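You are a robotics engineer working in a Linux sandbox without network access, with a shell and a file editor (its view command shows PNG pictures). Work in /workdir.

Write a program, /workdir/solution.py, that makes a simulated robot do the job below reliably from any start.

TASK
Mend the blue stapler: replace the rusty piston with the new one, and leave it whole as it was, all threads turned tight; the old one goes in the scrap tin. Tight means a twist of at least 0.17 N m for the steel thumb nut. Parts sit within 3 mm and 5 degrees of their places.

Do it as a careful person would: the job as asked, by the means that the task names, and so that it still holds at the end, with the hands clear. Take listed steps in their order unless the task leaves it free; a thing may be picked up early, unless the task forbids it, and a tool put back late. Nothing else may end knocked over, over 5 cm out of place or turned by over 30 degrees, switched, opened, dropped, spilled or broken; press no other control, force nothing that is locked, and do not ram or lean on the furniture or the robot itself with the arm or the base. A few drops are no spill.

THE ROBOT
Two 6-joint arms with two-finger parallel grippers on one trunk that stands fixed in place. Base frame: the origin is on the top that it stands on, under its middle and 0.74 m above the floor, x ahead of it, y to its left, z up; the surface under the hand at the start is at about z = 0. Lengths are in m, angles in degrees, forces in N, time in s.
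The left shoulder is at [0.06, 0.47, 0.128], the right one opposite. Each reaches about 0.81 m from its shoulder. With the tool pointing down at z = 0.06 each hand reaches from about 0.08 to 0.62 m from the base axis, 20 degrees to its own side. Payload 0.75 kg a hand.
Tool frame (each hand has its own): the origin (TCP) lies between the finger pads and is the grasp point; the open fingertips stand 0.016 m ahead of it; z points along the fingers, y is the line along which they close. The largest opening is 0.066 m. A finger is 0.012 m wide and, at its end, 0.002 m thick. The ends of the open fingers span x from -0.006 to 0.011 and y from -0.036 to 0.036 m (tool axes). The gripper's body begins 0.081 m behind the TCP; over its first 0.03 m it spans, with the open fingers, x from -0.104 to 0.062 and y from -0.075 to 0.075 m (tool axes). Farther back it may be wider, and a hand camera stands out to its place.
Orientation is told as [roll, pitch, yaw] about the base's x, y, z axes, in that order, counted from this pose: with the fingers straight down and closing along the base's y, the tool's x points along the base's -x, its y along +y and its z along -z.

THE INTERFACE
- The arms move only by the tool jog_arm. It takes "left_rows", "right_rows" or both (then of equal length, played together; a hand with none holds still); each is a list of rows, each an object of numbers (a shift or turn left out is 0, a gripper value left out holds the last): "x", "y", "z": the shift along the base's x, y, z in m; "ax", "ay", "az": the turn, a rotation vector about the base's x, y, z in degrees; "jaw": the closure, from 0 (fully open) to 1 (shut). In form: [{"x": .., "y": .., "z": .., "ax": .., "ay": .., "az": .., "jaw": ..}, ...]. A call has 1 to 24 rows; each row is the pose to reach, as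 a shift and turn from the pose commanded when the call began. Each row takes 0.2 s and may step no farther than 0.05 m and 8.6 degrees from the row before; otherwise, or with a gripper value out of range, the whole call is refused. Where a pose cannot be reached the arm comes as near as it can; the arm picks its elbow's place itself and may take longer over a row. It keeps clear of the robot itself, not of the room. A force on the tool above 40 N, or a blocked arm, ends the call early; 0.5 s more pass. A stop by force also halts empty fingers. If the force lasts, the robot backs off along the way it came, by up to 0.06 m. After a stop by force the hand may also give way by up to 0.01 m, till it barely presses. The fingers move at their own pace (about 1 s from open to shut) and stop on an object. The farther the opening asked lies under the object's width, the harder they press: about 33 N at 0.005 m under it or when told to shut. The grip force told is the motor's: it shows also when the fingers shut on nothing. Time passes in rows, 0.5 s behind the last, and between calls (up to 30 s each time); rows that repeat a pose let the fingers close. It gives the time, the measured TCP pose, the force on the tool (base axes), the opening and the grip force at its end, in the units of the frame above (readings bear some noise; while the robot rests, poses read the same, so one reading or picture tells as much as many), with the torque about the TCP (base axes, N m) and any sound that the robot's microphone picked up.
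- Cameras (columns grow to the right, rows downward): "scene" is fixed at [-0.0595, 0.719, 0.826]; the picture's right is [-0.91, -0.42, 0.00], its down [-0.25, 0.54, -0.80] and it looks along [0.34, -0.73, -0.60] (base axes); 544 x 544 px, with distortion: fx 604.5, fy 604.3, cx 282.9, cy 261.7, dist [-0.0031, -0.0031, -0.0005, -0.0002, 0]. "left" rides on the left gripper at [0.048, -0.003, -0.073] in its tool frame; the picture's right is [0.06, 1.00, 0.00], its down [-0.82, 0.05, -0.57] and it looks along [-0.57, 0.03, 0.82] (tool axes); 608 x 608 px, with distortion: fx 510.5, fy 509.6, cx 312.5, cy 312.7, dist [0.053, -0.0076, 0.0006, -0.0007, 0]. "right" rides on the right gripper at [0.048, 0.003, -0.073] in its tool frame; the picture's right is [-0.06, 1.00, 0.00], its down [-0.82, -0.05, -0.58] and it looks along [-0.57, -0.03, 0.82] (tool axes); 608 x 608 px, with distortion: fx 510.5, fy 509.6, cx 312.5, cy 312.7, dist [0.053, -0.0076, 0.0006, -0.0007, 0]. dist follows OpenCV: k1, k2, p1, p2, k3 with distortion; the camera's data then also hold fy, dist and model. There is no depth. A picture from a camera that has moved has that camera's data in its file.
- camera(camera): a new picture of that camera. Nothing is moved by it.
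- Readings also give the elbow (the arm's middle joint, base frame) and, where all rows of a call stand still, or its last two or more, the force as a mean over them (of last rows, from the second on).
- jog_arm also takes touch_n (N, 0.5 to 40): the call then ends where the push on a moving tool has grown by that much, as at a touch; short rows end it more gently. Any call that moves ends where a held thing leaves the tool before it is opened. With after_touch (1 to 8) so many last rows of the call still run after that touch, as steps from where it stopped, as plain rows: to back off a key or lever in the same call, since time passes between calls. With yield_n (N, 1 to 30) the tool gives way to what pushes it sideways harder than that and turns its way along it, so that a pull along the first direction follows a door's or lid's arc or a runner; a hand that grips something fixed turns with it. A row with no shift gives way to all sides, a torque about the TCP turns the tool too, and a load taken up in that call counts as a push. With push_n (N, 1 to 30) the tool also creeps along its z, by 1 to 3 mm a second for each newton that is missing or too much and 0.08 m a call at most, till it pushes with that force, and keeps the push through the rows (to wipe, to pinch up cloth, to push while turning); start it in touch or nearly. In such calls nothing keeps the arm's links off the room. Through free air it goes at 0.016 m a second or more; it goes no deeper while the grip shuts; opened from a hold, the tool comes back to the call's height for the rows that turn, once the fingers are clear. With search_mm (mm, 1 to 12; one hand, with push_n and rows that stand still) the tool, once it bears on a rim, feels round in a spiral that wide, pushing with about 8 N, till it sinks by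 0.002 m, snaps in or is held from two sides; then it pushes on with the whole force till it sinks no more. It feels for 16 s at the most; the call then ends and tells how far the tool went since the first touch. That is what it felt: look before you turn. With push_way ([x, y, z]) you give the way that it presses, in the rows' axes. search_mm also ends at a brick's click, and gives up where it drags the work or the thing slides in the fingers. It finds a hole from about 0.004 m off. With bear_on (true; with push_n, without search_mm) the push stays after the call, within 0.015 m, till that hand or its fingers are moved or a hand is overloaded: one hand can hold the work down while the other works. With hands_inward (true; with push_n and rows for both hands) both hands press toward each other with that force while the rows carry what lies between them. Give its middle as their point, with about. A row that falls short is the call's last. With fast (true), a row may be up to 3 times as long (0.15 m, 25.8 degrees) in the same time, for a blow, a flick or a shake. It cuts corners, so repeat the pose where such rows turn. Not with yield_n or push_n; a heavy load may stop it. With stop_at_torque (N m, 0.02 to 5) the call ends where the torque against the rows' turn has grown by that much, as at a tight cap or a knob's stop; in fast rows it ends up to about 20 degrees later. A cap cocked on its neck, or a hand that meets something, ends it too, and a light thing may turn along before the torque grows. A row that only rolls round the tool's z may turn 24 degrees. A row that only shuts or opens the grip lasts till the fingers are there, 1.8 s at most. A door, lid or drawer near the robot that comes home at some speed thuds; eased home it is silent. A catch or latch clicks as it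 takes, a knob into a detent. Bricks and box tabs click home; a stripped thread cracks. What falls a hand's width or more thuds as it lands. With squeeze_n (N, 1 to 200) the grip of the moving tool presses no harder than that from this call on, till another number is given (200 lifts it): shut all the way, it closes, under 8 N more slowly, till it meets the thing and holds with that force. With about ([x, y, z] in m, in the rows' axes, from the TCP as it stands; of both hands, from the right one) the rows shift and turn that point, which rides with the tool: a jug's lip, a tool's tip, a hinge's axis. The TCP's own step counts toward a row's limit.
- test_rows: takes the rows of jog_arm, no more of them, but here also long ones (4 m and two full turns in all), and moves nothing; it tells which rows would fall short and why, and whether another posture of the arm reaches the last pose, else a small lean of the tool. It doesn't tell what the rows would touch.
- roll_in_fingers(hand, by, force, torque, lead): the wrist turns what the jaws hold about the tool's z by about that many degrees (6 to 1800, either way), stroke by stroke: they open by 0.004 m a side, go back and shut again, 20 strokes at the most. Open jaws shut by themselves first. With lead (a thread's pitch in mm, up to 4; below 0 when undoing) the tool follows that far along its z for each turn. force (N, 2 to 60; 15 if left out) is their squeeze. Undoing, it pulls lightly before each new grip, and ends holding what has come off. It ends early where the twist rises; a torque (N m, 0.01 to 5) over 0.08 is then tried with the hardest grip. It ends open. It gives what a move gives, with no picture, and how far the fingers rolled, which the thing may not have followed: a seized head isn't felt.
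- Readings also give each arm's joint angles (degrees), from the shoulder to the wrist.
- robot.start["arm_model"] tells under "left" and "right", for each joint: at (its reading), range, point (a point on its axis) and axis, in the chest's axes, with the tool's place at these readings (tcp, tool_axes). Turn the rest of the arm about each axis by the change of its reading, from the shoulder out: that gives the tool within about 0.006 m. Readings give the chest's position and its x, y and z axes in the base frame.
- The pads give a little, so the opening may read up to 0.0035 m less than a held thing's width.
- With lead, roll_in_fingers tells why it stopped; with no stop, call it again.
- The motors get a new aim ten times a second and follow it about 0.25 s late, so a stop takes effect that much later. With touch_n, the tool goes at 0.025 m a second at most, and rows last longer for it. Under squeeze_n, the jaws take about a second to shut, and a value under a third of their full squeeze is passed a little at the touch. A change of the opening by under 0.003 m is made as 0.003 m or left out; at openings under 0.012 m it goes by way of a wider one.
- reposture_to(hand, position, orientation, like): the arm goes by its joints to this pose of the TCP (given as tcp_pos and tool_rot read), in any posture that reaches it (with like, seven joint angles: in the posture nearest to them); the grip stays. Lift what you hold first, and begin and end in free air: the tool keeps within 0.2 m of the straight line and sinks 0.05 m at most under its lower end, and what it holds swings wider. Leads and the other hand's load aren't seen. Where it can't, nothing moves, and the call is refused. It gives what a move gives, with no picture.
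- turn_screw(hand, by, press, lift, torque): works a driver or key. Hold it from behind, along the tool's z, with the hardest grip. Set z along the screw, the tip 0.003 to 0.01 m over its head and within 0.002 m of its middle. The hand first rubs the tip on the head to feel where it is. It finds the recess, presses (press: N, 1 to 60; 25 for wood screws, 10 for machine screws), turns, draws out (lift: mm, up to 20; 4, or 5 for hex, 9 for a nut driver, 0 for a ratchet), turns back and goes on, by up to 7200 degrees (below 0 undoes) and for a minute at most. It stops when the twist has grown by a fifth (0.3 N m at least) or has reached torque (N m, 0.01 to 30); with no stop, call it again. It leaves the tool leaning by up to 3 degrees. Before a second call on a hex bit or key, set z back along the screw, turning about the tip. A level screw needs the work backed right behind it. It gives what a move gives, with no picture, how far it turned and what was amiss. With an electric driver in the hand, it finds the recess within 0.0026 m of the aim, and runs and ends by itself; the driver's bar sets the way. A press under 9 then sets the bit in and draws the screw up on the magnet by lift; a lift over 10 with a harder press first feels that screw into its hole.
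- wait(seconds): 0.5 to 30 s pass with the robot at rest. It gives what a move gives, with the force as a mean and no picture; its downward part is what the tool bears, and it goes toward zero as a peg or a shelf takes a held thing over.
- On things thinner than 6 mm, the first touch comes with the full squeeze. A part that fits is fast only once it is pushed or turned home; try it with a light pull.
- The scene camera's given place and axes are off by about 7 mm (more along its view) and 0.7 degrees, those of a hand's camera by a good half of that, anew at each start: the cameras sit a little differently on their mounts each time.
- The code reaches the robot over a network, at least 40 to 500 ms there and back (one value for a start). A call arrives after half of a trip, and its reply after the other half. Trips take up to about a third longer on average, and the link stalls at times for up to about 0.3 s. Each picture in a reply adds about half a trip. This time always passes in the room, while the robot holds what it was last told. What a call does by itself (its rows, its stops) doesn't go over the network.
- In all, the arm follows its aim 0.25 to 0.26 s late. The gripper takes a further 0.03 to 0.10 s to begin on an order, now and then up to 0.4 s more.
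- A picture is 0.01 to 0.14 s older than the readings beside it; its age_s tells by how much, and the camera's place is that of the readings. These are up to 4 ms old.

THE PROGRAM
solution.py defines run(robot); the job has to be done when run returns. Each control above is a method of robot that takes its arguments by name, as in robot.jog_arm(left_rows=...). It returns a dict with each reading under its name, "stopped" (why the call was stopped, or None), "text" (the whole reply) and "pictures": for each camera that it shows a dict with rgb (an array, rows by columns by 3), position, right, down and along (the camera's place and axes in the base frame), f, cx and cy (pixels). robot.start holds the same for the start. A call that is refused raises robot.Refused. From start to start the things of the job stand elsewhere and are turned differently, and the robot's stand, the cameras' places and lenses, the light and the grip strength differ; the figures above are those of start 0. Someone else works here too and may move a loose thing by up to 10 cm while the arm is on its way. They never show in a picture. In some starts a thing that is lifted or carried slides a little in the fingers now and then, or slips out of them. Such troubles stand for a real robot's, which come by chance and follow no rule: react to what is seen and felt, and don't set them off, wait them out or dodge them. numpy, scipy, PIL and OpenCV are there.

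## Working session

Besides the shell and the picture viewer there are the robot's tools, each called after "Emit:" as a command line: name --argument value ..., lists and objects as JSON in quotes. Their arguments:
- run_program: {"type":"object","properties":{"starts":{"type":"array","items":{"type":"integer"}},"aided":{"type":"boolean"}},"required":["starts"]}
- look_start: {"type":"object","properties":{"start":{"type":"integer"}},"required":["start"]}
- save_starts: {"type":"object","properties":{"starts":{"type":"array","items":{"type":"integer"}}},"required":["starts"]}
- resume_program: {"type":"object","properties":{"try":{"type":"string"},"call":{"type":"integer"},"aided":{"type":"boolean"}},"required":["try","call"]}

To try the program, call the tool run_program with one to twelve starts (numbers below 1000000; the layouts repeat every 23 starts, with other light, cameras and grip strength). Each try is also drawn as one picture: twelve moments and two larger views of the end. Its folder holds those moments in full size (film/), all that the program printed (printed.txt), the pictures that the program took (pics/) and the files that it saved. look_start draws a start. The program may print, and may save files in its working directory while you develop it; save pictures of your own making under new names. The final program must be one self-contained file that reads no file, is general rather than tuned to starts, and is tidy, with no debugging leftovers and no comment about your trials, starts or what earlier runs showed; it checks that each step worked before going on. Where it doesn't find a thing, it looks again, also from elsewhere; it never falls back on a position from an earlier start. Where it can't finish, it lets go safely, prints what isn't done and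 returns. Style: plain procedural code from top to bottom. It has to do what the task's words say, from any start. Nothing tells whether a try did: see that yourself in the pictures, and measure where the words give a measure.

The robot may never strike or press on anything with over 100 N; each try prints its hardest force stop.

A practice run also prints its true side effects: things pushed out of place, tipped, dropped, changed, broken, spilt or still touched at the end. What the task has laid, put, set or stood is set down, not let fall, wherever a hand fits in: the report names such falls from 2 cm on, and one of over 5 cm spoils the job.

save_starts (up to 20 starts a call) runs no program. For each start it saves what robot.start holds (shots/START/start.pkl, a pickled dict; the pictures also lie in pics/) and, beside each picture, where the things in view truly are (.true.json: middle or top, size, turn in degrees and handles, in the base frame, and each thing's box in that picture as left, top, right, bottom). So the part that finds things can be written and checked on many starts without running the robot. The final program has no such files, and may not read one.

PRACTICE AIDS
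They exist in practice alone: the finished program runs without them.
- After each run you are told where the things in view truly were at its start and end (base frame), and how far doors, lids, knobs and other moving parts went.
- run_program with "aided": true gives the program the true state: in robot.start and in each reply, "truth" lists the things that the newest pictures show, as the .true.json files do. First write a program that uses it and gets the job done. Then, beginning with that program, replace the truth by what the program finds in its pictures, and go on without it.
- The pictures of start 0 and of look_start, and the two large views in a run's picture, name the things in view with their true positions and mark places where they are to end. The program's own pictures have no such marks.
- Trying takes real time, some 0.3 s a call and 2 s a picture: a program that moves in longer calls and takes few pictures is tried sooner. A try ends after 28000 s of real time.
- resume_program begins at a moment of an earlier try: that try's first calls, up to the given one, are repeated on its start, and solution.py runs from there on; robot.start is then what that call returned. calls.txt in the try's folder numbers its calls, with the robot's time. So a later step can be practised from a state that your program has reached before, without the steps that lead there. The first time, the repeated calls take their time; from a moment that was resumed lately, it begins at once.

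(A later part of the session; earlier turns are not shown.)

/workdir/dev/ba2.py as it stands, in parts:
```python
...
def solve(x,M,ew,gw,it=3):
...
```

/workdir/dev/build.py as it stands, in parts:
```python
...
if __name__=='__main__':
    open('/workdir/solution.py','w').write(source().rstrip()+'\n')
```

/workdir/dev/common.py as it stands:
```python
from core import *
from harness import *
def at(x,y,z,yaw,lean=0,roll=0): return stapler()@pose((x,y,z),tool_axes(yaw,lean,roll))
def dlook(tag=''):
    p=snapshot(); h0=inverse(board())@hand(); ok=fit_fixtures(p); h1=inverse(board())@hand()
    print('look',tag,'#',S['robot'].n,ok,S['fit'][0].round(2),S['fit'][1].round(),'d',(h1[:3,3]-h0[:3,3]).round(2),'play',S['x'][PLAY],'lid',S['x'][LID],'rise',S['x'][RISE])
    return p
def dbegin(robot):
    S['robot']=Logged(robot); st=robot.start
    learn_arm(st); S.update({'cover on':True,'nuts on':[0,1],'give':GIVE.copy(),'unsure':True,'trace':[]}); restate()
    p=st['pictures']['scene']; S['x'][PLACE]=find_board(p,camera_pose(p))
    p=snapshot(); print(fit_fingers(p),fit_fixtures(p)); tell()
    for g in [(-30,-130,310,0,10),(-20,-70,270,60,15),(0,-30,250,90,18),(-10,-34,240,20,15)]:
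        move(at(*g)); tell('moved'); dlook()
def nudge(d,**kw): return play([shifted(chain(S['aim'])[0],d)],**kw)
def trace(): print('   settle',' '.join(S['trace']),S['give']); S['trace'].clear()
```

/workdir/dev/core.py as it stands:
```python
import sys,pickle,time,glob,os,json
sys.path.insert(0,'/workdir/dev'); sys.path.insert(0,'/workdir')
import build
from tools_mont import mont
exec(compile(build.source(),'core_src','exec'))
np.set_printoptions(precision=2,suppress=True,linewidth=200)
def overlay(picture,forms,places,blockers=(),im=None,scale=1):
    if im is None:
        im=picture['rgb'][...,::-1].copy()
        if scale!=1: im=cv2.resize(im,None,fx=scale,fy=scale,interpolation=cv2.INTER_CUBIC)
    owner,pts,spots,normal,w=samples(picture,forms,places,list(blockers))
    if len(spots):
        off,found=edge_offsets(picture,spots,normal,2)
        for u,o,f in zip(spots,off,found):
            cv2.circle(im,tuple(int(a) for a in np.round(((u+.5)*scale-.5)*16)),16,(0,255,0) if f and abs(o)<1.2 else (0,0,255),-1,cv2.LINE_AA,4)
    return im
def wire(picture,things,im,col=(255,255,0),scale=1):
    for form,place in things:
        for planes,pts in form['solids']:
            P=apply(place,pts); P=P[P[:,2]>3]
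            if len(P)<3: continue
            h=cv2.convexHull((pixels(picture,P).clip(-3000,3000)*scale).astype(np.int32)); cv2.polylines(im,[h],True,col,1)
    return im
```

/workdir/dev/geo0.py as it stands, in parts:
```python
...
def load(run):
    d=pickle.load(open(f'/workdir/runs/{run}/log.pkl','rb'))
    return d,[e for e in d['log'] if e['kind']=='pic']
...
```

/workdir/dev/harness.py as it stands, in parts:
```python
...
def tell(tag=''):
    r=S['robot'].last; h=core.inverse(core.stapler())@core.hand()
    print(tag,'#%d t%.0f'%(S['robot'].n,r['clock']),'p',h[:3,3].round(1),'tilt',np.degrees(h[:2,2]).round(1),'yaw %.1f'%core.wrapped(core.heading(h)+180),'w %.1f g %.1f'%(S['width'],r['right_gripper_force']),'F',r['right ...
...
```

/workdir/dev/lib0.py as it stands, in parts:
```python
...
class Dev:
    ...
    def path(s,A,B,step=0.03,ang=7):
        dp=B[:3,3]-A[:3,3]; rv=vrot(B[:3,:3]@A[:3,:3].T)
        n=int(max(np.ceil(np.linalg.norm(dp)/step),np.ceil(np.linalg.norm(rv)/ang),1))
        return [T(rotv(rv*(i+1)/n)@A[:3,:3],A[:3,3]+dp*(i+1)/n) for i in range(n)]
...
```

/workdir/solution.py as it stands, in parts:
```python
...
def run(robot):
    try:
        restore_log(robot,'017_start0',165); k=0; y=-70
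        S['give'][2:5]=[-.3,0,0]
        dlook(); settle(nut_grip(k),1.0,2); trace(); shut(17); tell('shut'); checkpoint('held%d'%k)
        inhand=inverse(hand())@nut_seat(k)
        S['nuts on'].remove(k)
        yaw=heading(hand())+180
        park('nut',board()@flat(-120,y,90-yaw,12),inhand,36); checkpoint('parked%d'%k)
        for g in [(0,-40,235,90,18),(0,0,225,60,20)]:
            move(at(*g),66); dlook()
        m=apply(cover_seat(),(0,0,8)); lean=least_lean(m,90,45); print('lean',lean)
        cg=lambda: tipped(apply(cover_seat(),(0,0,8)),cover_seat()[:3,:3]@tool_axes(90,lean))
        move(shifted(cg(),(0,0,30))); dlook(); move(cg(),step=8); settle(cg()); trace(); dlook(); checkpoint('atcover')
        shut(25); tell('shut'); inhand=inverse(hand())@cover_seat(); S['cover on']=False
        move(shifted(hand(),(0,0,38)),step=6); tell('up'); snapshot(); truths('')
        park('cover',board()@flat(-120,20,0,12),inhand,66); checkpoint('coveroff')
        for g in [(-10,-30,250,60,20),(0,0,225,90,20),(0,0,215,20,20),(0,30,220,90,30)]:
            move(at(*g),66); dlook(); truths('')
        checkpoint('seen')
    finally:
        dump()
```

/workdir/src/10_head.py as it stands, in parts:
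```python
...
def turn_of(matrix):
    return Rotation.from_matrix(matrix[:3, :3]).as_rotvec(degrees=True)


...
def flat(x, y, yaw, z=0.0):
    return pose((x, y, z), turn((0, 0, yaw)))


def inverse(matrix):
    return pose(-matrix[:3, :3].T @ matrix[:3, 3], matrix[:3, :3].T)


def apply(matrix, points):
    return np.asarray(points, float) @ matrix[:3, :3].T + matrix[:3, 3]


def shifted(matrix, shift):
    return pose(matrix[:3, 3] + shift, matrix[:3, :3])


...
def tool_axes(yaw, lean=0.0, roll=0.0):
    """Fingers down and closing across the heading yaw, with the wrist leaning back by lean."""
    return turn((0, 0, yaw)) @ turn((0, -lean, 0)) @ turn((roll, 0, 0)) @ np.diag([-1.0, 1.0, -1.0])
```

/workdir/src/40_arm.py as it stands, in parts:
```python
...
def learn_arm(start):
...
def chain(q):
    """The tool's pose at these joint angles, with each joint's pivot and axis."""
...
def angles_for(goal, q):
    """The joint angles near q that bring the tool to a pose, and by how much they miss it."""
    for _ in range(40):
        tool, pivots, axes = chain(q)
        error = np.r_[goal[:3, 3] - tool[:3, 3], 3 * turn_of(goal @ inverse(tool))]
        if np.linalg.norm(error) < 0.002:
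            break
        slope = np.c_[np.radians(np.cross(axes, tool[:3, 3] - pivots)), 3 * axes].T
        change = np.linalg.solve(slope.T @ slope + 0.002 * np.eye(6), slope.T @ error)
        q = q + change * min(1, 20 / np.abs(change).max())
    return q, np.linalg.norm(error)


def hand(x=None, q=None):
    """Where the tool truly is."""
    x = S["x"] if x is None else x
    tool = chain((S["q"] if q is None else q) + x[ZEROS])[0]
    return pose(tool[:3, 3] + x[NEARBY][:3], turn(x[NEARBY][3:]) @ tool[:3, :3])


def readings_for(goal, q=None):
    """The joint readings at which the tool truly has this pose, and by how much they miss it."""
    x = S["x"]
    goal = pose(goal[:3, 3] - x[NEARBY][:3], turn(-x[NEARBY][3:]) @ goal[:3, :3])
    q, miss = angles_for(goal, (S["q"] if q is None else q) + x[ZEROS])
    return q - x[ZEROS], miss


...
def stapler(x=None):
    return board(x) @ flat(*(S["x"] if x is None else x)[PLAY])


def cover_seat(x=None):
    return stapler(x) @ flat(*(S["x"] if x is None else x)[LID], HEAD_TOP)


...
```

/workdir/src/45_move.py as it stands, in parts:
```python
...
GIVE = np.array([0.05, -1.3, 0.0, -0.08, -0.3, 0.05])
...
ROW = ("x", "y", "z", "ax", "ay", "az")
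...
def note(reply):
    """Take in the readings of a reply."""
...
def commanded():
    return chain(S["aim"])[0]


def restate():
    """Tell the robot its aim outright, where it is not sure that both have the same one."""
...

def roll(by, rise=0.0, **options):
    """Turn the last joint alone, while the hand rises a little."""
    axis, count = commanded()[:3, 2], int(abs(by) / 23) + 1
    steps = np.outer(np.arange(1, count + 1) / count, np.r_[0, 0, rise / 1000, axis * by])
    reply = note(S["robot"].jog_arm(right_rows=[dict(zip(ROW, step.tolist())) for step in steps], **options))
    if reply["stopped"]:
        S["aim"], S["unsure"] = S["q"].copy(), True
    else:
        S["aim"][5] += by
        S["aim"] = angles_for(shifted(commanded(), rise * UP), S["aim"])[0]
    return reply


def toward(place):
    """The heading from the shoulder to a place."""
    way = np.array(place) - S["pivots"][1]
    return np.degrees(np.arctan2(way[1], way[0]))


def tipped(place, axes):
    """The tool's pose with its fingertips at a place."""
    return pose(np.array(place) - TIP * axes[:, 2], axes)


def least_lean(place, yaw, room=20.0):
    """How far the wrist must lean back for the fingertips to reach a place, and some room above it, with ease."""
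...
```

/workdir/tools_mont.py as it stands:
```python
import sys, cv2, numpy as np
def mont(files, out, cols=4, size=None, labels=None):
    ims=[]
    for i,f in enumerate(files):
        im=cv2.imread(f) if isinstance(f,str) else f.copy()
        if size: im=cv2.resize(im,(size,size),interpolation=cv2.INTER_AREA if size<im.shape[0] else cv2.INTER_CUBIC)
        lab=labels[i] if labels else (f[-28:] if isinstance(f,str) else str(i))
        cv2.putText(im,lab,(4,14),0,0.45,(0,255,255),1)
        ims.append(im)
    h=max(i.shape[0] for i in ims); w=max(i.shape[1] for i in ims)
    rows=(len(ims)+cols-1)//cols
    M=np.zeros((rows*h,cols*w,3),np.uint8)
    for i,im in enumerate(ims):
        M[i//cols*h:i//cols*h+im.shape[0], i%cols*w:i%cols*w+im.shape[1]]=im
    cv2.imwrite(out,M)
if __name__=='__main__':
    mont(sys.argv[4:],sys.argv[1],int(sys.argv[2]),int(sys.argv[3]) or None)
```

Emit:
resume_program --try "017_start0" --call 165 --aided true

```text
start 0: the program crashed; ended at 257 s after 17 calls; force stops 0; side effects: as nut is still touched; picture: runs/018_start0/film.png
truly, at the start (base frame, m): new piston middle [0.36, -0.289, 0.062], turned -90.0 degrees; stapler head cover middle [0.32, -0.03, 0.169], turned -90.0 degrees; steel thumb nut middle [0.32, 0.004, 0.188], turned -90.0 degrees; steel thumb nut middle [0.32, -0.064, 0.188], turned -90.0 degrees; scrap tin top [0.225, -0.315, 0.016], turned -90.0 degrees; scrap tin middle [0.225, -0.315, 0.025], turned -90.0 degrees; seat foam middle [0.48, 0.6, 0.032]; clamped air stapler middle [0.32, -0.099, 0.103], turned -90.0 degrees; bare seat pad middle [0.48, 0.6, 0.008], turned -94.0 degrees; service board middle [0.3, -0.08, 0.031], turned -90.0 degrees; pliers middle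 [0.571, 0.305, 0.008], turned -2.0 degrees
truly, at the end (base frame, m): new piston middle [0.36, -0.289, 0.062], turned -90.0 degrees; stapler head cover middle [0.318, -0.03, 0.169], turned -90.0 degrees; steel thumb nut middle [0.318, 0.003, 0.199], turned 74.0 degrees; steel thumb nut middle [0.2, -0.149, 0.019], turned 80.0 degrees; scrap tin top [0.225, -0.315, 0.016], turned -90.0 degrees; clamped air stapler middle [0.319, -0.099, 0.103], turned -90.0 degrees; service board middle [0.3, -0.08, 0.031], turned -90.0 degrees; stapler leaflet middle [0.581, -0.11, 0.133], turned -95.0 degrees; tape measure middle [0.524, 0.194, 0.033], turned -96.0 degrees; seat foam middle [0.48, 0.6, 0.032]; scrap tin middle [0.225, -0.315, 0.025], turned -90.0 degrees; bare seat pad middle [0.48, 0.6, 0.008], turned -94.0 degrees; pliers middle [0.571, 0.305, 0.008], turned -2.0 degrees
look  # 167 True [1.   0.57 0.98 1.  ] [40.  7. 57. 51.] d [-0.16 -0.1  -0.52] play [-2.04 -0.79 -0.53] lid [0.01 0.25 0.03] rise [5.9  5.76]
   settle 1.6/-10.1/2.2 0.7/-1.5/2.1 1.1/-6.2/1.8 1.0/-6.3/1.7 1.2/-14.8/1.1 1.1/-8.9/2.0 0.2/-8.3/1.9 1.4/-13.5/1.6 0.4/-10.2/1.7 1.2/-5.2/2.3 1.0/-5.5/2.2 0.5/-5.7/2.2 0.6/-5.8/2.0 0.2/-5.4/1.8 [ 0.01 -2.82  1.18 -0.09 -1.26  0.03]
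shut #182 t257 p [ -0.6  32.9 215.2] tilt [1.6 3.1] yaw 61.8 w 23.9 g 15.0 F [1.8, 3.8, 1.5] M [-0.15, -0.01, -0.02] lead [-0.02 -1.86  1.47 -0.   -1.42  0.02] q [ 61.1  42.1  27.6   0.6 107.4  -2.5]
CHECKPOINT held0 182
Traceback (most recent call last):
  File "solution.py", line 33, in run
    park('nut',board()@flat(-120,y,90-yaw,12),inhand,36); checkpoint('parked%d'%k)
    ~~~~^^^^^^^^^^^^^^^^^^^^^^^^^^^^^^^^^^^^^^^^^^^^^^^^
  File "solution.py", line 18, in park
    h=hand(); move(shifted(h,(-3,-5,5)) if name=='cover' else shifted(h,(0,0,15)),step=15); tell('lifted'); p=snapshot(); truths(name)
              ~~~~^^^^^^^^^^^^^^^^^^^^^^^^^^^^^^^^^^^^^^^^^^^^^^^^^^^^^^^^^^^^^^^^^^^^^^^^
  File "core_src", line 527, in move
  File "core_src", line 521, in angles_along
core.Unfinished: a place is out of reach
```

```bash
cd /workdir; python3 - <<'E'
import sys; sys.path.insert(0,'/workdir/dev')
from common import *
st,n=pickle.load(open('runs/018_start0/ck_held0.pkl','rb')); S.update(st)
print(S['x'][ZEROS],S['x'][NEARBY])
C=pickle.load(open('runs/018_start0/calls.pkl','rb'))
for c,d in zip(C,C[1:]+[None]):
    r=c['r']
    if 'right_tcp_pos' not in r: continue
    q=np.array(r['right_joint angles'])[JOINTS]; aim=d['aim'] if d else S['aim']
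    print(c['n'],c['name'],'q',q,'lead',aim-q,'p',np.array(r['right_tcp_pos'])*1000,'cmd',chain(aim)[0][:3,3],'F',r['right_force'],r['right_width'])
m=apply(stapler(),(*STUDS[0],186))
for lean in (0,2,3,3.5,4,5,6,8):
    print(lean,[readings_for(tipped(m+h*UP,tool_axes(toward(m),lean)),READY)[0][1:3] for h in (0,5,10,20,30)])
E
```

```text
[-0.43  0.18 -0.48 -0.57 -0.24  2.23] [-0.13 -0.04 -0.42  0.11  0.02  0.03]
166 wait q [ 61.1  40.8  29.6   0.6 106.2  -0.2] lead [-0.12 -1.9   2.1   0.13 -1.66  0.2 ] p [317.1  -0.2 217.5] cmd [317.44  -1.24 224.74] F [0.4, 1.2, 1.7] 0.0338
168 jog_arm q [ 61.1  42.1  29.    0.4 106.7  -2.1] lead [ 0.01 -1.73  2.03 -0.05 -1.76 -0.28] p [318.5   0.5 209. ] cmd [318.53   0.61 214.3 ] F [-1.1, -3.0, -0.2] 0.0338
169 jog_arm q [ 61.1  42.4  27.4   0.6 107.7  -2.5] lead [ 0.07 -2.27  1.55 -0.03 -1.44  0.06] p [317.5   0.5 213.7] cmd [316.71  -0.   227.01] F [-2.8, -4.7, -4.0] 0.0338
170 jog_arm q [ 61.1  42.4  27.4   0.6 107.5  -2.2] lead [-0.03 -3.37  1.86 -0.19 -1.41  0.15] p [317.6   1.4 213.8] cmd [317.1   -2.4  235.75] F [3.2, 5.6, 2.3] 0.0338
171 jog_arm q [ 61.1  42.4  25.6   0.5 108.7  -2.2] lead [-0.05 -3.47  3.19 -0.16 -2.32 -0.13] p [317.5   0.1 222.2] cmd [317.23  -2.99 239.  ] F [-3.0, -4.4, -2.6] 0.0338
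172 jog_arm q [ 61.1  43.4  24.9   0.3 109.4  -2.2] lead [-0.07 -1.93  2.52  0.16 -2.11 -0.24] p [318.3   0.1 216.4] cmd [318.74   0.16 222.1 ] F [-2.9, -6.0, -1.9] 0.0338
173 jog_arm q [ 61.1  43.4  25.    0.5 109.1  -2.2] lead [-0.02 -2.75  1.99  0.07 -1.59 -0.15] p [318.4   1.  215.8] cmd [317.29  -0.76 231.87] F [0.8, 1.7, 0.2] 0.0338
174 jog_arm q [ 61.1  43.4  23.9   0.5 109.9  -2.2] lead [ 0.03 -3.64  2.98 -0.1  -2.36 -0.25] p [317.5   0.1 221. ] cmd [316.54  -2.24 240.84] F [-0.9, -1.3, -1.1] 0.0338
175 jog_arm q [ 61.   43.4  24.6   0.5 109.3  -2.2] lead [ 0.07 -1.44  1.59 -0.14 -1.34 -0.31] p [318.3   0.8 217.7] cmd [318.89   0.52 223.65] F [-3.0, -2.9, -2.5] 0.0338
176 jog_arm q [ 61.   44.6  23.4   0.4 109.9  -2.6] lead [ 0.14 -2.61  3.59 -0.05 -2.47  0.09] p [319.6   1.8 212.7] cmd [318.66   1.38 219.4 ] F [-0.4, -0.9, 0.6] 0.0338
177 jog_arm q [ 61.1  44.4  23.8   0.6 109.7  -2. ] lead [ 0.1  -3.99  1.9  -0.09 -1.48 -0.11] p [318.5   2.2 213. ] cmd [315.92  -1.26 240.56] F [4.9, 7.8, 2.6] 0.0338
178 jog_arm q [ 61.1  44.3  23.9   0.4 109.7  -2.4] lead [ 0.01 -4.25  2.49 -0.1  -1.91 -0.11] p [318.7   1.7 213.2] cmd [317.17  -2.15 240.49] F [4.9, 7.5, 2.3] 0.0338
179 jog_arm q [ 61.1  43.8  24.8   0.4 109.1  -2.4] lead [-0.03 -4.06  2.1   0.08 -1.66  0.26] p [318.6   1.8 213.3] cmd [317.    -2.15 240.96] F [4.3, 8.0, 3.6] 0.0338
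180 jog_arm q [ 61.1  42.6  27.1   0.4 107.8  -2.1] lead [-0.06 -3.21  0.78  0.08 -0.96 -0.  ] p [318.3   1.  212.9] cmd [317.23  -2.28 239.34] F [5.2, 8.5, 4.2] 0.0338
181 jog_arm q [ 61.1  42.5  27.9   0.6 107.2  -2.5] lead [-0.05 -3.83  2.06 -0.1  -1.72  0.02] p [318.6   1.3 209.9] cmd [317.17  -1.99 235.68] F [4.3, 8.2, 2.8] 0.0338
182 jog_arm q [ 61.   42.2  27.5   0.6 107.4  -2.5] lead [ 0.05 -1.91  1.58 -0.04 -1.41 -0.  ] p [318.3   0.8 214.8] cmd [318.21   0.3  224.98] F [1.8, 3.8, 1.5] 0.0239
0 [array([52.15, 10.69]), array([58.58, -3.19]), array([59.37, -5.61]), array([40.89, 30.  ]), array([40.07, 30.  ])]
2 [array([43.07, 28.4 ]), array([44.3 , 25.08]), array([46.14, 20.5 ]), array([43.56, 23.9 ]), array([48.47, 12.46])]
3 [array([40.95, 32.39]), array([41.81, 29.78]), array([42.92, 26.7 ]), array([47.48, 15.81]), array([57.1 , -5.34])]
3.5 [array([40.01, 34.13]), array([40.77, 31.74]), array([41.7 , 28.99]), array([44.73, 21.2 ]), array([46.72, 15.37])]
4 [array([39.14, 35.75]), array([39.81, 33.53]), array([40.62, 31.03]), array([43.01, 24.51]), array([48.16, 12.44])]
5 [array([37.52, 38.71]), array([38.07, 36.75]), array([38.71, 34.59]), array([40.45, 29.39]), array([43.5 , 21.54])]
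6 [array([36.05, 41.41]), array([36.51, 39.62]), array([37.03, 37.69]), array([38.4 , 33.21]), array([40.47, 27.37])]
8 [array([33.4 , 46.22]), array([33.73, 44.68]), array([34.11, 43.03]), array([35.06, 39.39]), array([36.36, 35.08])]
```

```bash
cd /workdir; ls runs/018_start0/film runs/018_start0/pics; python3 tools_mont.py tmp/m.png 3 500 runs/018_start0/pics/*_right.png runs/018_start0/film/*11* 
```

```text
runs/018_start0/film:
00_0s.png
01_17s.png
02_35s.png
03_52s.png
04_70s.png
05_87s.png
06_111s.png
07_131s.png
08_160s.png
09_194s.png
10_228s.png
11_257s.png

runs/018_start0/pics:
197_right.json
197_right.png
200_right.json
200_right.png
```

```bash
cd /workdir; grep -E "^(back|shut|turned)" runs/016_start13/printed.txt | sed -E 's/ w .*lead/ lead/' | cut -c1-170; grep -n reposture runs/016_start13/calls.txt runs/015_start13/calls.txt runs/017_start0/calls.txt;  grep -E "^(back|shut|turned)" runs/015_start13/printed.txt | sed -E 's/ w .*lead/ lead/' | cut -c1-170
```

```text
back #148 t163 p [ -1.7  31.5 217.1] tilt [ 7.9 12.2] yaw -136.0 lead [ 0.02 -2.    0.19 -0.01 -0.27  0.36] q [  57.8   34.6   42.1   -2.2   87.8 -165.4]
shut #155 t170 p [ -2.3  31.8 207.5] tilt [5.7 9.5] yaw -135.7 lead [ 0.04 -0.9  -0.42  0.01 -0.05 -0.01] q [  57.7   38.7   36.1   -1.8   93.3 -165.5]
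turned #156 t174 p [ -1.3  32.4 206.2] tilt [5.9 9.7] yaw -104.4 lead [ 0.09 -0.95 -0.44  0.01  0.26  0.81] q [ 57.7  38.7  36.5  -1.8  92.8 163.7]
back #160 t180 p [ -2.8  32.1 206. ] tilt [5.6 9.5] yaw -136.9 lead [ 0.03 -0.97 -0.46 -0.06 -0.   -0.73] q [  57.7   38.7   36.6   -1.7   93.  -164.3]
shut #165 t185 p [ -2.4  31.9 205.5] tilt [5.7 8.6] yaw -136.6 lead [-0.12 -0.84 -0.19  0.17 -0.12  0.01] q [  57.8   39.7   34.7   -2.3   94.5 -164.4]
turned #166 t189 p [ -1.6  32.7 203.4] tilt [5.7 8.8] yaw -105.3 lead [-0.06 -1.   -0.16  0.06  0.13  0.91] q [ 57.8  39.7  35.1  -2.1  94.  164.7]
back #170 t195 p [ -1.9  31.6 202.2] tilt [5.5 8.4] yaw -136.8 lead [-0.03 -1.02 -0.32  0.09 -0.1  -0.67] q [  57.8   39.8   35.2   -2.2   94.2 -164.3]
shut #172 t198 p [ -2.3  32.1 204.6] tilt [5.7 8.8] yaw -136.5 lead [-0.1  -0.78 -0.27  0.03 -0.05  0.07] q [  57.8   39.5   35.4   -2.1   94.  -164.6]
turned #173 t202 p [ -1.3  33.3 202.1] tilt [5.6 8.9] yaw -105.3 lead [-0.04 -1.19  0.14 -0.09  0.01  0.77] q [ 57.8  39.8  35.3  -2.   93.7 164.7]
back #177 t208 p [ -1.6  32.1 202.2] tilt [5.5 8.7] yaw -136.4 lead [-0.01 -1.08  0.   -0.06 -0.21 -0.24] q [  57.7   39.7   35.5   -2.    93.9 -164.8]
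shut #179 t210 p [ -1.8  32.4 205.4] tilt [5.7 8.8] yaw -136.2 lead [-0.1  -0.99  0.05  0.12 -0.21  0.08] q [  57.8   39.8   34.5   -2.2   94.5 -164.8]
turned #180 t214 p [ -1.4  32.7 204.2] tilt [5.7 8.8] yaw -105.1 lead [-0.06 -1.13  0.22  0.03 -0.22  0.78] q [ 57.8  39.9  34.7  -2.1  94.2 164.5]
back #184 t220 p [ -1.2  32.5 202.9] tilt [5.6 8.8] yaw -136.9 lead [-0.02 -1.07 -0.13  0.   -0.01 -0.72] q [  57.7   39.8   35.1   -2.1   94.  -164.3]
shut #186 t222 p [ -2.6  31.6 205. ] tilt [5.5 8.4] yaw -136.5 lead [-0.11 -1.    0.16  0.11 -0.37  0.13] q [  57.8   40.    34.2   -2.3   95.  -164.5]
turned #187 t226 p [ -1.4  32.5 201.2] tilt [5.5 8.6] yaw -105.4 lead [ 0.01 -1.11 -0.22 -0.1   0.22  0.9 ] q [ 57.7  40.   35.   -2.   94.1 164.8]
back #191 t231 p [ -1.4  30.7 199.8] tilt [5.5 8. ] yaw -136.8 lead [ 0.   -1.   -0.66  0.24  0.09 -0.64] q [  57.7   39.9   35.5   -2.4   94.3 -164.4]
shut #194 t234 p [ -3.5  30.6 203. ] tilt [5.7 8.5] yaw -136.7 lead [-0.11 -0.57 -0.71  0.07  0.05  0.09] q [  57.9   38.9   36.7   -2.3   93.5 -164.3]
turned #195 t238 p [ -2.   32.2 200.8] tilt [5.7 8.8] yaw -105.5 lead [-0.02 -0.99 -0.24 -0.08  0.25  0.84] q [ 57.8  39.2  36.6  -2.2  93.  165. ]
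back #199 t244 p [ -2.3  31.5 198.7] tilt [5.7 8.4] yaw -136.6 lead [-0.08 -0.86 -0.84  0.14  0.45 -0.6 ] q [  57.9   39.1   37.2   -2.4   92.8 -164.4]
shut #202 t247 p [ -2.9  31.8 200.7] tilt [5.8 8.7] yaw -136.8 lead [-0.1  -0.99 -0.81  0.09  0.39  0.09] q [  57.9   38.9   37.2   -2.3   92.8 -164.2]
turned #203 t251 p [ -4.9  32.4 201.8] tilt [5.4 8.7] yaw -7.5 lead [0. 0. 0. 0. 0. 0.] q [58.  39.1 36.6 -2.  93.4 66.5]
runs/016_start13/calls.txt:1:1 0.8 s reposture_to
runs/016_start13/calls.txt:102:102 95.4 s reposture_to
runs/016_start13/calls.txt:119:119 122.9 s reposture_to
runs/015_start13/calls.txt:1:1 0.8 s reposture_to
runs/015_start13/calls.txt:102:102 95.4 s reposture_to
runs/015_start13/calls.txt:119:119 122.9 s reposture_to
runs/017_start0/calls.txt:1:1 0.8 s reposture_to
back #40 t32 p [ -2.7  31.2 203.5] tilt [ 7.6 11.9] yaw -104.6 lead [ 0.1  -1.56 -0.33 -0.09  0.08  0.35] q [ 57.7  34.5  45.   -1.9  85.6 164.6]
shut #41 t33 p [ -2.1  30.3 203.1] tilt [ 7.6 11.8] yaw -104.8 lead [ 0.18 -1.51 -0.48 -0.03  0.08  0.24] q [ 57.6  34.4  45.2  -2.   85.6 164.8]
back #63 t53 p [ -3.7  31.3 208.8] tilt [ 7.5 12.4] yaw -104.1 lead [ 0.11 -1.21 -0.18 -0.36 -0.01  0.94] q [ 57.7  34.2  44.6  -1.7  85.9 164.1]
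shut #67 t57 p [ -2.4  30.1 203.6] tilt [ 7.6 11.7] yaw -103.8 lead [ 0.15 -1.14  0.02 -0.31 -0.1   0.17] q [ 57.6  34.4  45.1  -2.1  85.8 163.7]
back #89 t79 p [ -1.8  29.9 199.1] tilt [ 7.2 11.7] yaw -104.7 lead [ 0.34 -1.2  -0.86 -0.68  0.56  0.62] q [ 57.4  34.6  45.7  -1.7  85.3 164.4]
shut #96 t86 p [ -2.9  30.5 205.2] tilt [ 7.7 11.7] yaw -104.3 lead [ 0.25 -1.37 -0.69 -0.63  0.13  0.35] q [ 57.7  34.5  44.7  -2.2  86.  164.3]
turned #97 t90 p [-11.4  31.6 211.5] tilt [ 8.  11.6] yaw 141.7 lead [0. 0. 0. 0. 0. 0.] q [ 58.8  33.6  45.1  -2.8  86.5 -81.1]
back #101 t94 p [-11.2  34.7 212.9] tilt [ 6.1 11.2] yaw -102.7 lead [ 0.4  -2.88  5.56 -1.57 -4.05  1.69] q [ 58.4  36.4  39.5  -1.2  90.6 163.3]
shut #105 t99 p [ -2.7  29.1 202.8] tilt [ 7.4 11.1] yaw -103.5 lead [-0.05 -0.2  -0.83 -0.23  0.24 -0.13] q [ 57.7  34.8  44.5  -2.3  86.6 163.4]
turned #106 t102 p [ -2.2  31.8 201.9] tilt [ 7.6 11.4] yaw -134.8 lead [-0.16 -0.56 -0.59 -0.2   0.67 -0.78] q [  57.8   35.2   44.    -2.3   86.4 -166. ]
back #110 t108 p [ -0.5  28.8 200.1] tilt [ 7.5 10.6] yaw -104.6 lead [ 0.04 -0.68 -0.62  0.09  0.19  0.63] q [ 57.6  35.3  44.   -2.6  86.9 164.4]
shut #113 t112 p [ -3.6  29.4 206.9] tilt [ 7.4 11.5] yaw -104.3 lead [-0.13 -1.99 -1.03 -0.17  0.06 -0.14] q [ 57.7  34.6  44.2  -2.1  86.8 164.3]
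turned #114 t116 p [  0.4  27.3 215.8] tilt [ 8.3 12.2] yaw -135.6 lead [0. 0. 0. 0. 0. 0.] q [  57.4   34.    43.5   -2.4   86.9 -165.7]
back #118 t122 p [  1.1  28.6 204.4] tilt [ 6.7 11.2] yaw -104.9 lead [ 0.32 -1.87  1.33 -0.96 -1.24  0.85] q [ 57.   35.9  42.2  -1.4  88.1 164.1]
shut #123 t127 p [ -3.4  31.2 209.2] tilt [ 7.4 11.8] yaw -104.1 lead [-0.07 -2.59 -0.1  -0.11 -0.32 -0.01] q [ 57.7  35.1  42.8  -1.9  87.5 164.1]
turned #124 t131 p [ -3.2  30.9 213.3] tilt [ 7.7 12.1] yaw -136.0 lead [-0.07 -2.11 -0.42 -0.02  0.04 -0.93] q [  57.7   34.7   42.8   -2.    87.3 -165. ]
back #128 t137 p [ -2.4  30.4 215. ] tilt [ 7.8 12.3] yaw -104.2 lead [ 0.06 -2.01 -0.3  -0.12  0.02  0.86] q [ 57.6  34.6  42.7  -1.9  87.4 164.1]
shut #134 t144 p [ -2.8  31.7 206. ] tilt [ 7.1 11.2] yaw -104.3 lead [-0.06 -0.82  0.11 -0.01 -0.26  0.07] q [ 57.7  35.9  42.   -2.   88.1 164.3]
turned #135 t147 p [ -2.3  32.4 203.6] tilt [ 7.1 11.2] yaw -136.3 lead [-0.04 -0.85 -0.48 -0.06  0.37 -1.04] q [  57.7   36.    42.3   -2.    87.7 -164.6]
back #139 t153 p [ -2.3  30.5 202. ] tilt [ 6.8 10.8] yaw -104.4 lead [ 0.07 -0.86 -0.69 -0.08  0.04  0.79] q [ 57.6  36.   42.5  -1.9  88.1 164.2]
shut #141 t155 p [ -3.2  31.1 208.6] tilt [ 7.6 11.7] yaw -104.1 lead [ 0.   -2.42 -0.52 -0.07  0.14  0.05] q [ 57.8  35.   43.2  -2.1  87.2 164.2]
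turned #142 t159 p [ -3.7  30.3 213.7] tilt [ 7.7 11.8] yaw -135.6 lead [-0.02 -2.13 -0.22 -0.01 -0.23 -0.59] q [  57.8   34.8   42.5   -2.2   87.8 -165.2]
```

```bash
cd /workdir; python3 - <<'E'
import sys; sys.path.insert(0,'/workdir/dev')
from common import *
np.set_printoptions(precision=4)
for n in (0,1,2,13):
    st=pickle.load(open(f'/workdir/shots/{n}/start.pkl','rb')); learn_arm(st)
    print(np.degrees(S['tool'][:3,:3].T@S['axes'][5])[:2], apply(inverse(S['tool']),S['pivots'][5]))
print(st['arm_model']['right'])
E
```

```text
[0.0459 0.0002] [ -0.0637   0.0817 -95.0038]
[ 0.0457 -0.0002] [ -0.0298  -0.0553 -95.0038]
[0.0461 0.0003] [  0.0076   0.0296 -95.0038]
[0.0462 0.0005] [  0.0214   0.0344 -95.0051]
{'at': [36.62, -6.21, 0.0, 73.23, -0.04, 113.61, 36.46], 'range': [[-175.0, 175.0], [-104.0, 70.0], [0.0, 0.0], [2.0, 178.0], [-175.0, 175.0], [-105.0, 126.0], [-175.0, 175.0]], 'point': [[0.06, -0.47, -0.048], [0.06, -0.47, 0.0], [0.06, -0.47, 0.0], [0.0814, -0.4541, 0.3047], [0.2292, -0.3442, 0.3828], [0.3031, -0.2893, 0.4219], [0.3022, -0.29, 0.3171]], 'axis': [[0.0, 0.0, 1.0], [-0.5966, 0.8026, 0.0], [0.0, 0.0, 0.0], [-0.5966, 0.8026, 0.0], [0.7388, 0.5492, 0.3905], [-0.5964, 0.8027, -0.0006], [-0.0084, -0.007, -0.9999]], 'slides': [False, False, False, False, False, False, False], 'tcp': [0.3015, -0.2907, 0.2221], 'tool_axes': [[-1.0, -0.0017, 0.0076], [-0.0018, 1.0, -0.007], [-0.0076, -0.007, -0.9999]]}
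```

```bash
cd /workdir; python3 - <<'E'
p='/workdir/src/45_move.py'; s=open(p).read()
old=s[s.index('def roll('):s.index('def toward(')]
new='''def roll(by, rise=0.0, **options):
    """Turn the tool about its own axis, while the hand rises a little."""
    start, count = commanded(), int(abs(by) / 23) + 1
    steps = np.outer(np.arange(1, count + 1) / count, np.r_[0, 0, rise / 1000, start[:3, 2] * by])
    reply = note(S["robot"].jog_arm(right_rows=[dict(zip(ROW, step.tolist())) for step in steps], **options))
    if reply["stopped"]:
        S["aim"], S["unsure"] = S["q"].copy(), True
    else:
        end = shifted(start @ flat(0, 0, by), rise * UP)
        S["aim"] = angles_for(end, S["aim"] + by * np.eye(6)[5])[0]
    return reply


'''
s=s.replace(old,new); open(p,'w').write(s)
p='/workdir/src/40_arm.py'; s=open(p).read()
old=s[s.index('    for _ in range(40):\n        tool, pivots'):s.index('def hand(')]
new='''    change = np.zeros(6)
    for _ in range(40):
        q = q + change
        tool, pivots, axes = chain(q)
        error = np.r_[goal[:3, 3] - tool[:3, 3], 3 * turn_of(goal @ inverse(tool))]
        if np.linalg.norm(error) < 0.002:
            break
        slope = np.c_[np.radians(np.cross(axes, tool[:3, 3] - pivots)), 3 * axes].T
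        change = np.linalg.solve(slope.T @ slope + 0.002 * np.eye(6), slope.T @ error)
        change *= min(1, 20 / np.abs(change).max())
    return q, np.linalg.norm(error)


'''
s=s.replace(old,new); open(p,'w').write(s)
p='/workdir/solution.py'; s=open(p).read()
s=s.replace("S['give'][2:5]=[-.3,0,0]","S['give']=GIVE.copy(); S['aim']=S['q']+S['give']; S['unsure']=True; restate(); tell()")
open(p,'w').write(s)
E
python3 - <<'E'
import sys; sys.path.insert(0,'/workdir/dev')
from common import *
st,n=pickle.load(open('/workdir/runs/018_start0/ck_held0.pkl','rb')); S.update(st)
m=apply(stapler(),(*STUDS[0],186)); print(least_lean(m,toward(m)))
m=apply(cover_seat(),(0,0,8)); print(least_lean(m,90,45))
E
```

```text
5.0
0.0
```

Emit:
resume_program --try "017_start0" --call 165 --aided true

```text
start 0: the program ran to its end; ended at 326 s after 76 calls; force stops 0; side effects: none; picture: runs/019_start0/film.png
truly, at the start (base frame, m): new piston middle [0.36, -0.289, 0.062], turned -90.0 degrees; stapler head cover middle [0.32, -0.03, 0.169], turned -90.0 degrees; steel thumb nut middle [0.32, 0.004, 0.188], turned -90.0 degrees; steel thumb nut middle [0.32, -0.064, 0.188], turned -90.0 degrees; scrap tin top [0.225, -0.315, 0.016], turned -90.0 degrees; scrap tin middle [0.225, -0.315, 0.025], turned -90.0 degrees; seat foam middle [0.48, 0.6, 0.032]; clamped air stapler middle [0.32, -0.099, 0.103], turned -90.0 degrees; bare seat pad middle [0.48, 0.6, 0.008], turned -94.0 degrees; service board middle [0.3, -0.08, 0.031], turned -90.0 degrees; pliers middle [0.571, 0.305, 0.008], turned -2.0 degrees
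truly, at the end (base frame, m): new piston middle [0.36, -0.289, 0.062], turned -90.0 degrees; head valve middle [0.319, -0.03, 0.16], turned -90.0 degrees; stapler head cover middle [0.2, -0.01, 0.024], turned -90.0 degrees; steel thumb nut middle [0.201, -0.098, 0.019], turned 104.0 degrees; steel thumb nut middle [0.2, -0.149, 0.019], turned 80.0 degrees; rusty piston middle [0.319, -0.03, 0.132], turned -90.0 degrees; scrap tin top [0.225, -0.315, 0.016], turned -90.0 degrees; clamped air stapler middle [0.319, -0.099, 0.103], turned -90.0 degrees; service board middle [0.3, -0.08, 0.031], turned -90.0 degrees; stapler leaflet middle [0.581, -0.11, 0.133], turned -95.0 degrees; tape measure middle [0.524, 0.194, 0.033], turned -96.0 degrees; seat foam middle [0.48, 0.6, 0.032]; loose thread middle [0.167, 0.624, 0.001]; scrap tin middle [0.225, -0.315, 0.025], turned -90.0 degrees; bare seat pad middle [0.48, 0.6, 0.008], turned -94.0 degrees; pliers middle [0.571, 0.305, 0.008], turned -2.0 degrees
194, 0.033] -96.0 1 [0.072, 0.032, 0.067]
    T loose thread [0.167, 0.624, 0.001] None None None
    T bare seat pad [0.48, 0.6, 0.008] -94.0 0 [0.45, 0.455, 0.015]
    T pliers [0.571, 0.305, 0.008] -2.0 1 [0.173, 0.04, 0.016]
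look  # 238 False [0.69 0.  ] [13.  0.] d [0. 0. 0.] play [-1.87 -0.6  -0.3 ] lid [-0.01  0.26  0.07] rise [6.04 5.75]
    T new piston [0.36, -0.289, 0.062] -90.0 0 [0.031, 0.031, 0.084]
    T head valve [0.319, -0.03, 0.16] -90.0 0 [0.038, 0.038, 0.019]
    T stapler head cover [0.2, -0.01, 0.024] -90.0 0 [0.09, 0.052, 0.024]
    T steel thumb nut [0.201, -0.098, 0.019] 104.0 0 [0.025, 0.025, 0.014]
    T steel thumb nut [0.2, -0.149, 0.019] 80.0 0 [0.025, 0.025, 0.014]
    T rusty piston [0.319, -0.03, 0.132] -90.0 0 [0.031, 0.031, 0.084]
    T scrap tin None -90.0 None [0.128, 0.088]
    T clamped air stapler [0.319, -0.099, 0.103] -90.0 0 [0.248, 0.11, 0.181]
    T service board [0.3, -0.08, 0.031] -90.0 0 [0.68, 0.3, 0.062]
    T stapler leaflet [0.581, -0.11, 0.133] -95.0 0 [0.42, 0.193, 0.265]
    T tape measure [0.524, 0.194, 0.033] -96.0 1 [0.072, 0.032, 0.067]
    T scrap tin [0.225, -0.315, 0.025] -90.0 0 [0.14, 0.1, 0.025]
    T seat foam [0.48, 0.6, 0.032] None None None
    T bare seat pad [0.48, 0.6, 0.008] -94.0 0 [0.45, 0.455, 0.015]
    T pliers [0.571, 0.305, 0.008] -2.0 1 [0.173, 0.04, 0.016]
look  # 241 True [1. 0.] [59.  0.] d [-0.56 -0.06 -0.21] play [-1.87 -0.59 -0.3 ] lid [-0.01  0.26  0.07] rise [6.05 5.75]
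    T new piston [0.36, -0.289, 0.062] -90.0 0 [0.031, 0.031, 0.084]
    T head valve [0.319, -0.03, 0.16] -90.0 0 [0.038, 0.038, 0.019]
    T stapler head cover [0.2, -0.01, 0.024] -90.0 0 [0.09, 0.052, 0.024]
    T steel thumb nut [0.201, -0.098, 0.019] 104.0 0 [0.025, 0.025, 0.014]
    T steel thumb nut [0.2, -0.149, 0.019] 80.0 0 [0.025, 0.025, 0.014]
    T scrap tin None -90.0 None [0.128, 0.088]
    T clamped air stapler [0.319, -0.099, 0.103] -90.0 0 [0.248, 0.11, 0.181]
    T service board [0.3, -0.08, 0.031] -90.0 0 [0.68, 0.3, 0.062]
    T stapler leaflet [0.581, -0.11, 0.133] -95.0 0 [0.42, 0.193, 0.265]
    T tape measure [0.524, 0.194, 0.033] -96.0 1 [0.072, 0.032, 0.067]
    T seat foam [0.48, 0.6, 0.032] None None None
    T loose thread [0.167, 0.624, 0.001] None None None
    T scrap tin [0.225, -0.315, 0.025] -90.0 0 [0.14, 0.1, 0.025]
    T bare seat pad [0.48, 0.6, 0.008] -94.0 0 [0.45, 0.455, 0.015]
    T pliers [0.571, 0.305, 0.008] -2.0 1 [0.173, 0.04, 0.016]
CHECKPOINT seen 241
```

```bash
cd /workdir; grep -vE "T (new|scrap|clamped|service|stapler leaf|tape|seat|loose|bare|pliers)" runs/019_start0/printed.txt | cut -c1-220; ls runs/019_start0/pics/*.png; python3 tools_mont.py tmp/m.png 3 608 $(ls runs/019_start0/pics/*_right.png | tail -9)
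```

```text
 #166 t241 p [ -1.7  32.9 219. ] tilt [2.1 3.6] yaw 59.5 w 33.8 g 0.0 F [1.3, 4.9, 2.1] M [-0.07, 0.06, 0.01] lead [ 0.05 -1.22 -0.23 -0.08 -0.05  0.06] q [ 61.1  40.7  29.8   0.5 106.   -0.2]
look  # 168 True [1.   0.5  0.96 1.  ] [40.  6. 56. 52.] d [-0.2  -0.23 -0.52] play [-2.04 -0.78 -0.53] lid [0.02 0.25 0.03] rise [5.97 5.75]
   settle 0.9/-9.4/2.1 1.1/1.4/1.7 0.8/0.2/1.6 0.6/-0.0/1.7 0.5/-0.2/1.7 1.2/-0.6/1.8 0.1/-6.7/1.1 0.1/-2.9/1.4 0.6/1.1/1.7 0.6/0.8/1.7 1.2/0.7/1.5 1.4/0.7/1.5 0.7/0.4/1.6 0.6/-1.3/1.8 [-0.04 -1.9  -0.17  0.08  0.04 -0.0
shut #183 t258 p [ -0.1  33.1 206.7] tilt [1.6 2.9] yaw 61.4 w 23.9 g 16.3 F [2.3, 3.7, 0.3] M [-0.07, -0.01, -0.03] lead [ 0.02 -1.21 -0.11  0.08 -0.11 -0.01] q [ 61.   41.4  30.8   0.5 105.3  -2.2]
CHECKPOINT held0 183
lifted #184 t259 p [ -1.4  31.7 225.3] tilt [1.6 3.2] yaw 61.4 w 23.9 g 16.3 F [-3.7, -6.0, -3.1] M [0.05, -0.06, -0.02] lead [-0.04  0.51 -2.57 -0.06  1.13 -0.09] q [ 61.1  44.4  21.2   0.7 111.6  -2.2]
    T steel thumb nut [0.317, 0.002, 0.213] 74.0 0 [0.025, 0.025, 0.014]
    T steel thumb nut [0.2, -0.149, 0.019] 80.0 0 [0.025, 0.025, 0.014]
over #187 t262 p [-120.2  -74.1  233.8] tilt [0.2 3.8] yaw 91.3 w 23.9 g 16.8 F [2.4, 4.2, 2.5] M [-0.1, 0.0, -0.01] lead [-0.26 -1.67 -0.74  0.31  0.21 -0.74] q [ 68.4   3.7  84.7   1.7  88.7 -24.6]
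low #188 t264 p [-115.6  -71.6   55.9] tilt [0.2 3.7] yaw 91.6 w 23.9 g 15.9 F [0.7, 0.7, 1.7] M [-0.08, 0.04, -0.01] lead [ 0.01 -0.27  0.01  0.24 -0.15  0.06] q [ 67.9  12.7 108.    2.   56.5 -26.2]
look  # 190 False [1.   0.87 0.  ] [6. 8. 0.] d [0. 0. 0.] play [-2.04 -0.78 -0.53] lid [0.02 0.25 0.03] rise [5.97 5.75]
    T steel thumb nut [0.201, -0.101, 0.045] 104.0 5 [0.025, 0.025, 0.014]
    T steel thumb nut [0.2, -0.149, 0.019] 80.0 0 [0.025, 0.025, 0.014]
down #191 t268 p [-116.4  -69.9   30.9] tilt [0.2 3.6] yaw 91.7 w 23.9 g 16.7 F [0.8, 1.2, 3.0] M [-0.12, 0.0, 0.01] lead [-0.02 -0.36  0.39  0.35 -0.49  0.05] q [ 68.2  15.4 109.5   2.   52.2 -26.2]
   left -0.8556301227921388
    T steel thumb nut [0.2, -0.099, 0.02] 104.0 5 [0.025, 0.025, 0.014]
    T steel thumb nut [0.2, -0.149, 0.019] 80.0 0 [0.025, 0.025, 0.014]
open #194 t270 p [-116.9  -69.6   30.6] tilt [0.2 3.7] yaw 91.6 w 35.9 g 0.1 F [0.5, -0.4, 0.2] M [-0.01, -0.04, -0.02] lead [-0.09 -0.36  0.31  0.3  -0.32 -0.08] q [ 68.2  15.4 109.6   2.   52.  -26. ]
look  # 197 True [1.   0.82 0.  ] [22. 11.  0.] d [-0.85 -0.05 -1.06] play [-1.94 -0.78 -0.45] lid [0.01 0.25 0.03] rise [6.   5.75]
    T steel thumb nut [0.201, -0.098, 0.019] 104.0 0 [0.025, 0.025, 0.014]
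    T steel thumb nut [0.2, -0.149, 0.019] 80.0 0 [0.025, 0.025, 0.014]
CHECKPOINT parked0 198
look  # 201 True [0.92 0.72 0.98] [97. 18. 82.] d [ 0.17 -0.99 -0.21] play [-1.95 -0.7  -0.41] lid [0.   0.25 0.04] rise [6.01 5.75]
look  # 204 True [0.85 0.   0.95] [31.  0. 83.] d [-0.28 -0.41  0.18] play [-1.95 -0.66 -0.4 ] lid [0.   0.26 0.04] rise [6.01 5.75]
lean 0.0
look  # 207 True [0.96 0.5  0.97] [ 74.   8. 100.] d [ 0.2  -0.01 -0.03] play [-1.94 -0.62 -0.36] lid [-0.    0.26  0.06] rise [6.02 5.75]
   settle 0.4/-0.0/0.2 [-0.04 -1.9  -0.17  0.08  0.04 -0.06]
look  # 210 True [0.95 0.5  0.98] [ 57.   6. 120.] d [-0.16  0.19  0.28] play [-1.92 -0.59 -0.31] lid [-0.01  0.26  0.07] rise [6.04 5.75]
CHECKPOINT atcover 210
shut #211 t290 p [  0.1  -0.2 182.1] tilt [ 0.1 -0.1] yaw 90.1 w 52.0 g 22.9 F [-1.4, -1.7, 0.1] M [0.09, -0.08, 0.01] lead [-0.06 -1.32 -0.08  0.22 -0.06 -0.07] q [ 59.3  32.6  51.2   0.5  96.7 -32.9]
up #212 t292 p [ -0.3  -2.2 222.2] tilt [0.2 0.1] yaw 90.2 w 52.0 g 22.9 F [-3.3, -6.8, -4.8] M [0.07, -0.06, 0.01] lead [ 0.06 -0.16 -1.46  0.04  0.61  0.02] q [ 59.2  34.3  40.6   0.5 105.5 -33.1]
    T stapler head cover [0.318, -0.032, 0.209] -90.0 0 [0.09, 0.052, 0.024]
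    T steel thumb nut [0.201, -0.098, 0.019] 104.0 0 [0.025, 0.025, 0.014]
    T steel thumb nut [0.2, -0.149, 0.019] 80.0 0 [0.025, 0.025, 0.014]
lifted #215 t294 p [ -3.3  -7.  224. ] tilt [-0.  -0.2] yaw 90.2 w 52.0 g 23.2 F [5.1, 8.7, 2.5] M [-0.08, 0.02, 0.02] lead [-0.07 -3.   -0.21  0.08  0.07 -0.09] q [ 59.2  32.9  42.7   0.5 105.2 -33. ]
    T stapler head cover [0.315, -0.037, 0.211] -90.0 0 [0.09, 0.052, 0.024]
over #218 t297 p [-117.8   19.2  227.9] tilt [-0.1 -0.5] yaw 90.3 w 52.0 g 24.1 F [2.6, 6.5, 0.5] M [-0.06, 0.03, 0.0] lead [ 0.14 -3.15  0.39  0.06 -0.5   0.06] q [ 72.7  26.5  52.6   0.5 101.9 -19.7]
low #219 t299 p [-117.9   20.    60.8] tilt [0.1 0.2] yaw 90.2 w 52.0 g 23.4 F [0.0, 0.2, -0.3] M [-0.08, 0.06, 0.03] lead [ 0.02 -0.61  0.31 -0.01 -0.34 -0.17] q [ 72.7  28.9  81.    0.6  70.4 -19.6]
look  # 221 True [0.83 1.  ] [36.  6.] d [-0.84  1.09 -0.44] play [-1.93 -0.58 -0.31] lid [-0.01  0.26  0.07] rise [6.03 5.75]
    T stapler head cover [0.2, -0.009, 0.047] -90.0 0 [0.09, 0.052, 0.024]
down #222 t302 p [-118.7   20.1   36.2] tilt [0.  0.4] yaw 90.5 w 52.0 g 23.8 F [-0.2, 0.9, 9.0] M [-0.31, 0.2, 0.01] lead [-0.07 -0.36  0.15 -0.16 -0.29  0.17] q [ 72.6  30.4  83.3   0.6  66.5 -19.9]
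   left -0.9302135843349078
    T stapler head cover [0.2, -0.01, 0.024] -90.0 0 [0.09, 0.052, 0.024]
open #225 t305 p [-118.7   19.9   36.2] tilt [0.1 0.4] yaw 90.5 w 65.8 g 0.0 F [-0.5, -0.3, 0.1] M [-0.03, 0.05, 0.03] lead [-0.12 -0.33  0.11 -0.05 -0.24  0.08] q [ 72.7  30.4  83.4   0.5  66.4 -19.8]
look  # 228 True [0.78 0.8 ] [45. 10.] d [-0.03 -0.02  0.17] play [-1.87 -0.58 -0.31] lid [-0.01  0.26  0.07] rise [6.04 5.75]
    T stapler head cover [0.2, -0.01, 0.024] -90.0 0 [0.09, 0.052, 0.024]
CHECKPOINT coveroff 229
look  # 232 True [1.   0.75] [57.  4.] d [-0.15  0.06  0.02] play [-1.87 -0.59 -0.3 ] lid [-0.01  0.26  0.07] rise [6.04 5.75]
    T head valve [0.319, -0.03, 0.16] -90.0 0 [0.038, 0.038, 0.019]
    T stapler head cover [0.2, -0.01, 0.024] -90.0 0 [0.09, 0.052, 0.024]
    T steel thumb nut [0.201, -0.098, 0.019] 104.0 0 [0.025, 0.025, 0.014]
    T steel thumb nut [0.2, -0.149, 0.019] 80.0 0 [0.025, 0.025, 0.014]
    T rusty piston [0.319, -0.03, 0.132] -90.0 0 [0.031, 0.031, 0.084]
look  # 235 True [0.98 0.5 ] [61.  2.] d [-0.18 -0.04  0.13] play [-1.87 -0.6  -0.3 ] lid [-0.01  0.26  0.07] rise [6.04 5.75]
    T head valve [0.319, -0.03, 0.16] -90.0 0 [0.038, 0.038, 0.019]
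    T stapler head cover [0.2, -0.01, 0.024] -90.0 0 [0.09, 0.052, 0.024]
    T steel thumb nut [0.201, -0.098, 0.019] 104.0 0 [0.025, 0.025, 0.014]
    T steel thumb nut [0.2, -0.149, 0.019] 80.0 0 [0.025, 0.025, 0.014]
    T rusty piston [0.319, -0.03, 0.132] -90.0 0 [0.031, 0.031, 0.084]
look  # 238 False [0.69 0.  ] [13.  0.] d [0. 0. 0.] play [-1.87 -0.6  -0.3 ] lid [-0.01  0.26  0.07] rise [6.04 5.75]
    T head valve [0.319, -0.03, 0.16] -90.0 0 [0.038, 0.038, 0.019]
    T stapler head cover [0.2, -0.01, 0.024] -90.0 0 [0.09, 0.052, 0.024]
    T steel thumb nut [0.201, -0.098, 0.019] 104.0 0 [0.025, 0.025, 0.014]
    T steel thumb nut [0.2, -0.149, 0.019] 80.0 0 [0.025, 0.025, 0.014]
    T rusty piston [0.319, -0.03, 0.132] -90.0 0 [0.031, 0.031, 0.084]
look  # 241 True [1. 0.] [59.  0.] d [-0.56 -0.06 -0.21] play [-1.87 -0.59 -0.3 ] lid [-0.01  0.26  0.07] rise [6.05 5.75]
    T head valve [0.319, -0.03, 0.16] -90.0 0 [0.038, 0.038, 0.019]
    T stapler head cover [0.2, -0.01, 0.024] -90.0 0 [0.09, 0.052, 0.024]
    T steel thumb nut [0.201, -0.098, 0.019] 104.0 0 [0.025, 0.025, 0.014]
    T steel thumb nut [0.2, -0.149, 0.019] 80.0 0 [0.025, 0.025, 0.014]
CHECKPOINT seen 241
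runs/019_start0/pics/198_right.png
runs/019_start0/pics/201_right.png
runs/019_start0/pics/220_right.png
runs/019_start0/pics/224_right.png
runs/019_start0/pics/228_right.png
runs/019_start0/pics/232_right.png
runs/019_start0/pics/236_right.png
runs/019_start0/pics/239_right.png
runs/019_start0/pics/243_right.png
runs/019_start0/pics/246_right.png
runs/019_start0/pics/250_right.png
runs/019_start0/pics/253_right.png
runs/019_start0/pics/258_right.png
runs/019_start0/pics/261_right.png
runs/019_start0/pics/265_right.png
runs/019_start0/pics/269_right.png
runs/019_start0/pics/273_right.png
runs/019_start0/pics/276_right.png
runs/019_start0/pics/279_right.png
```

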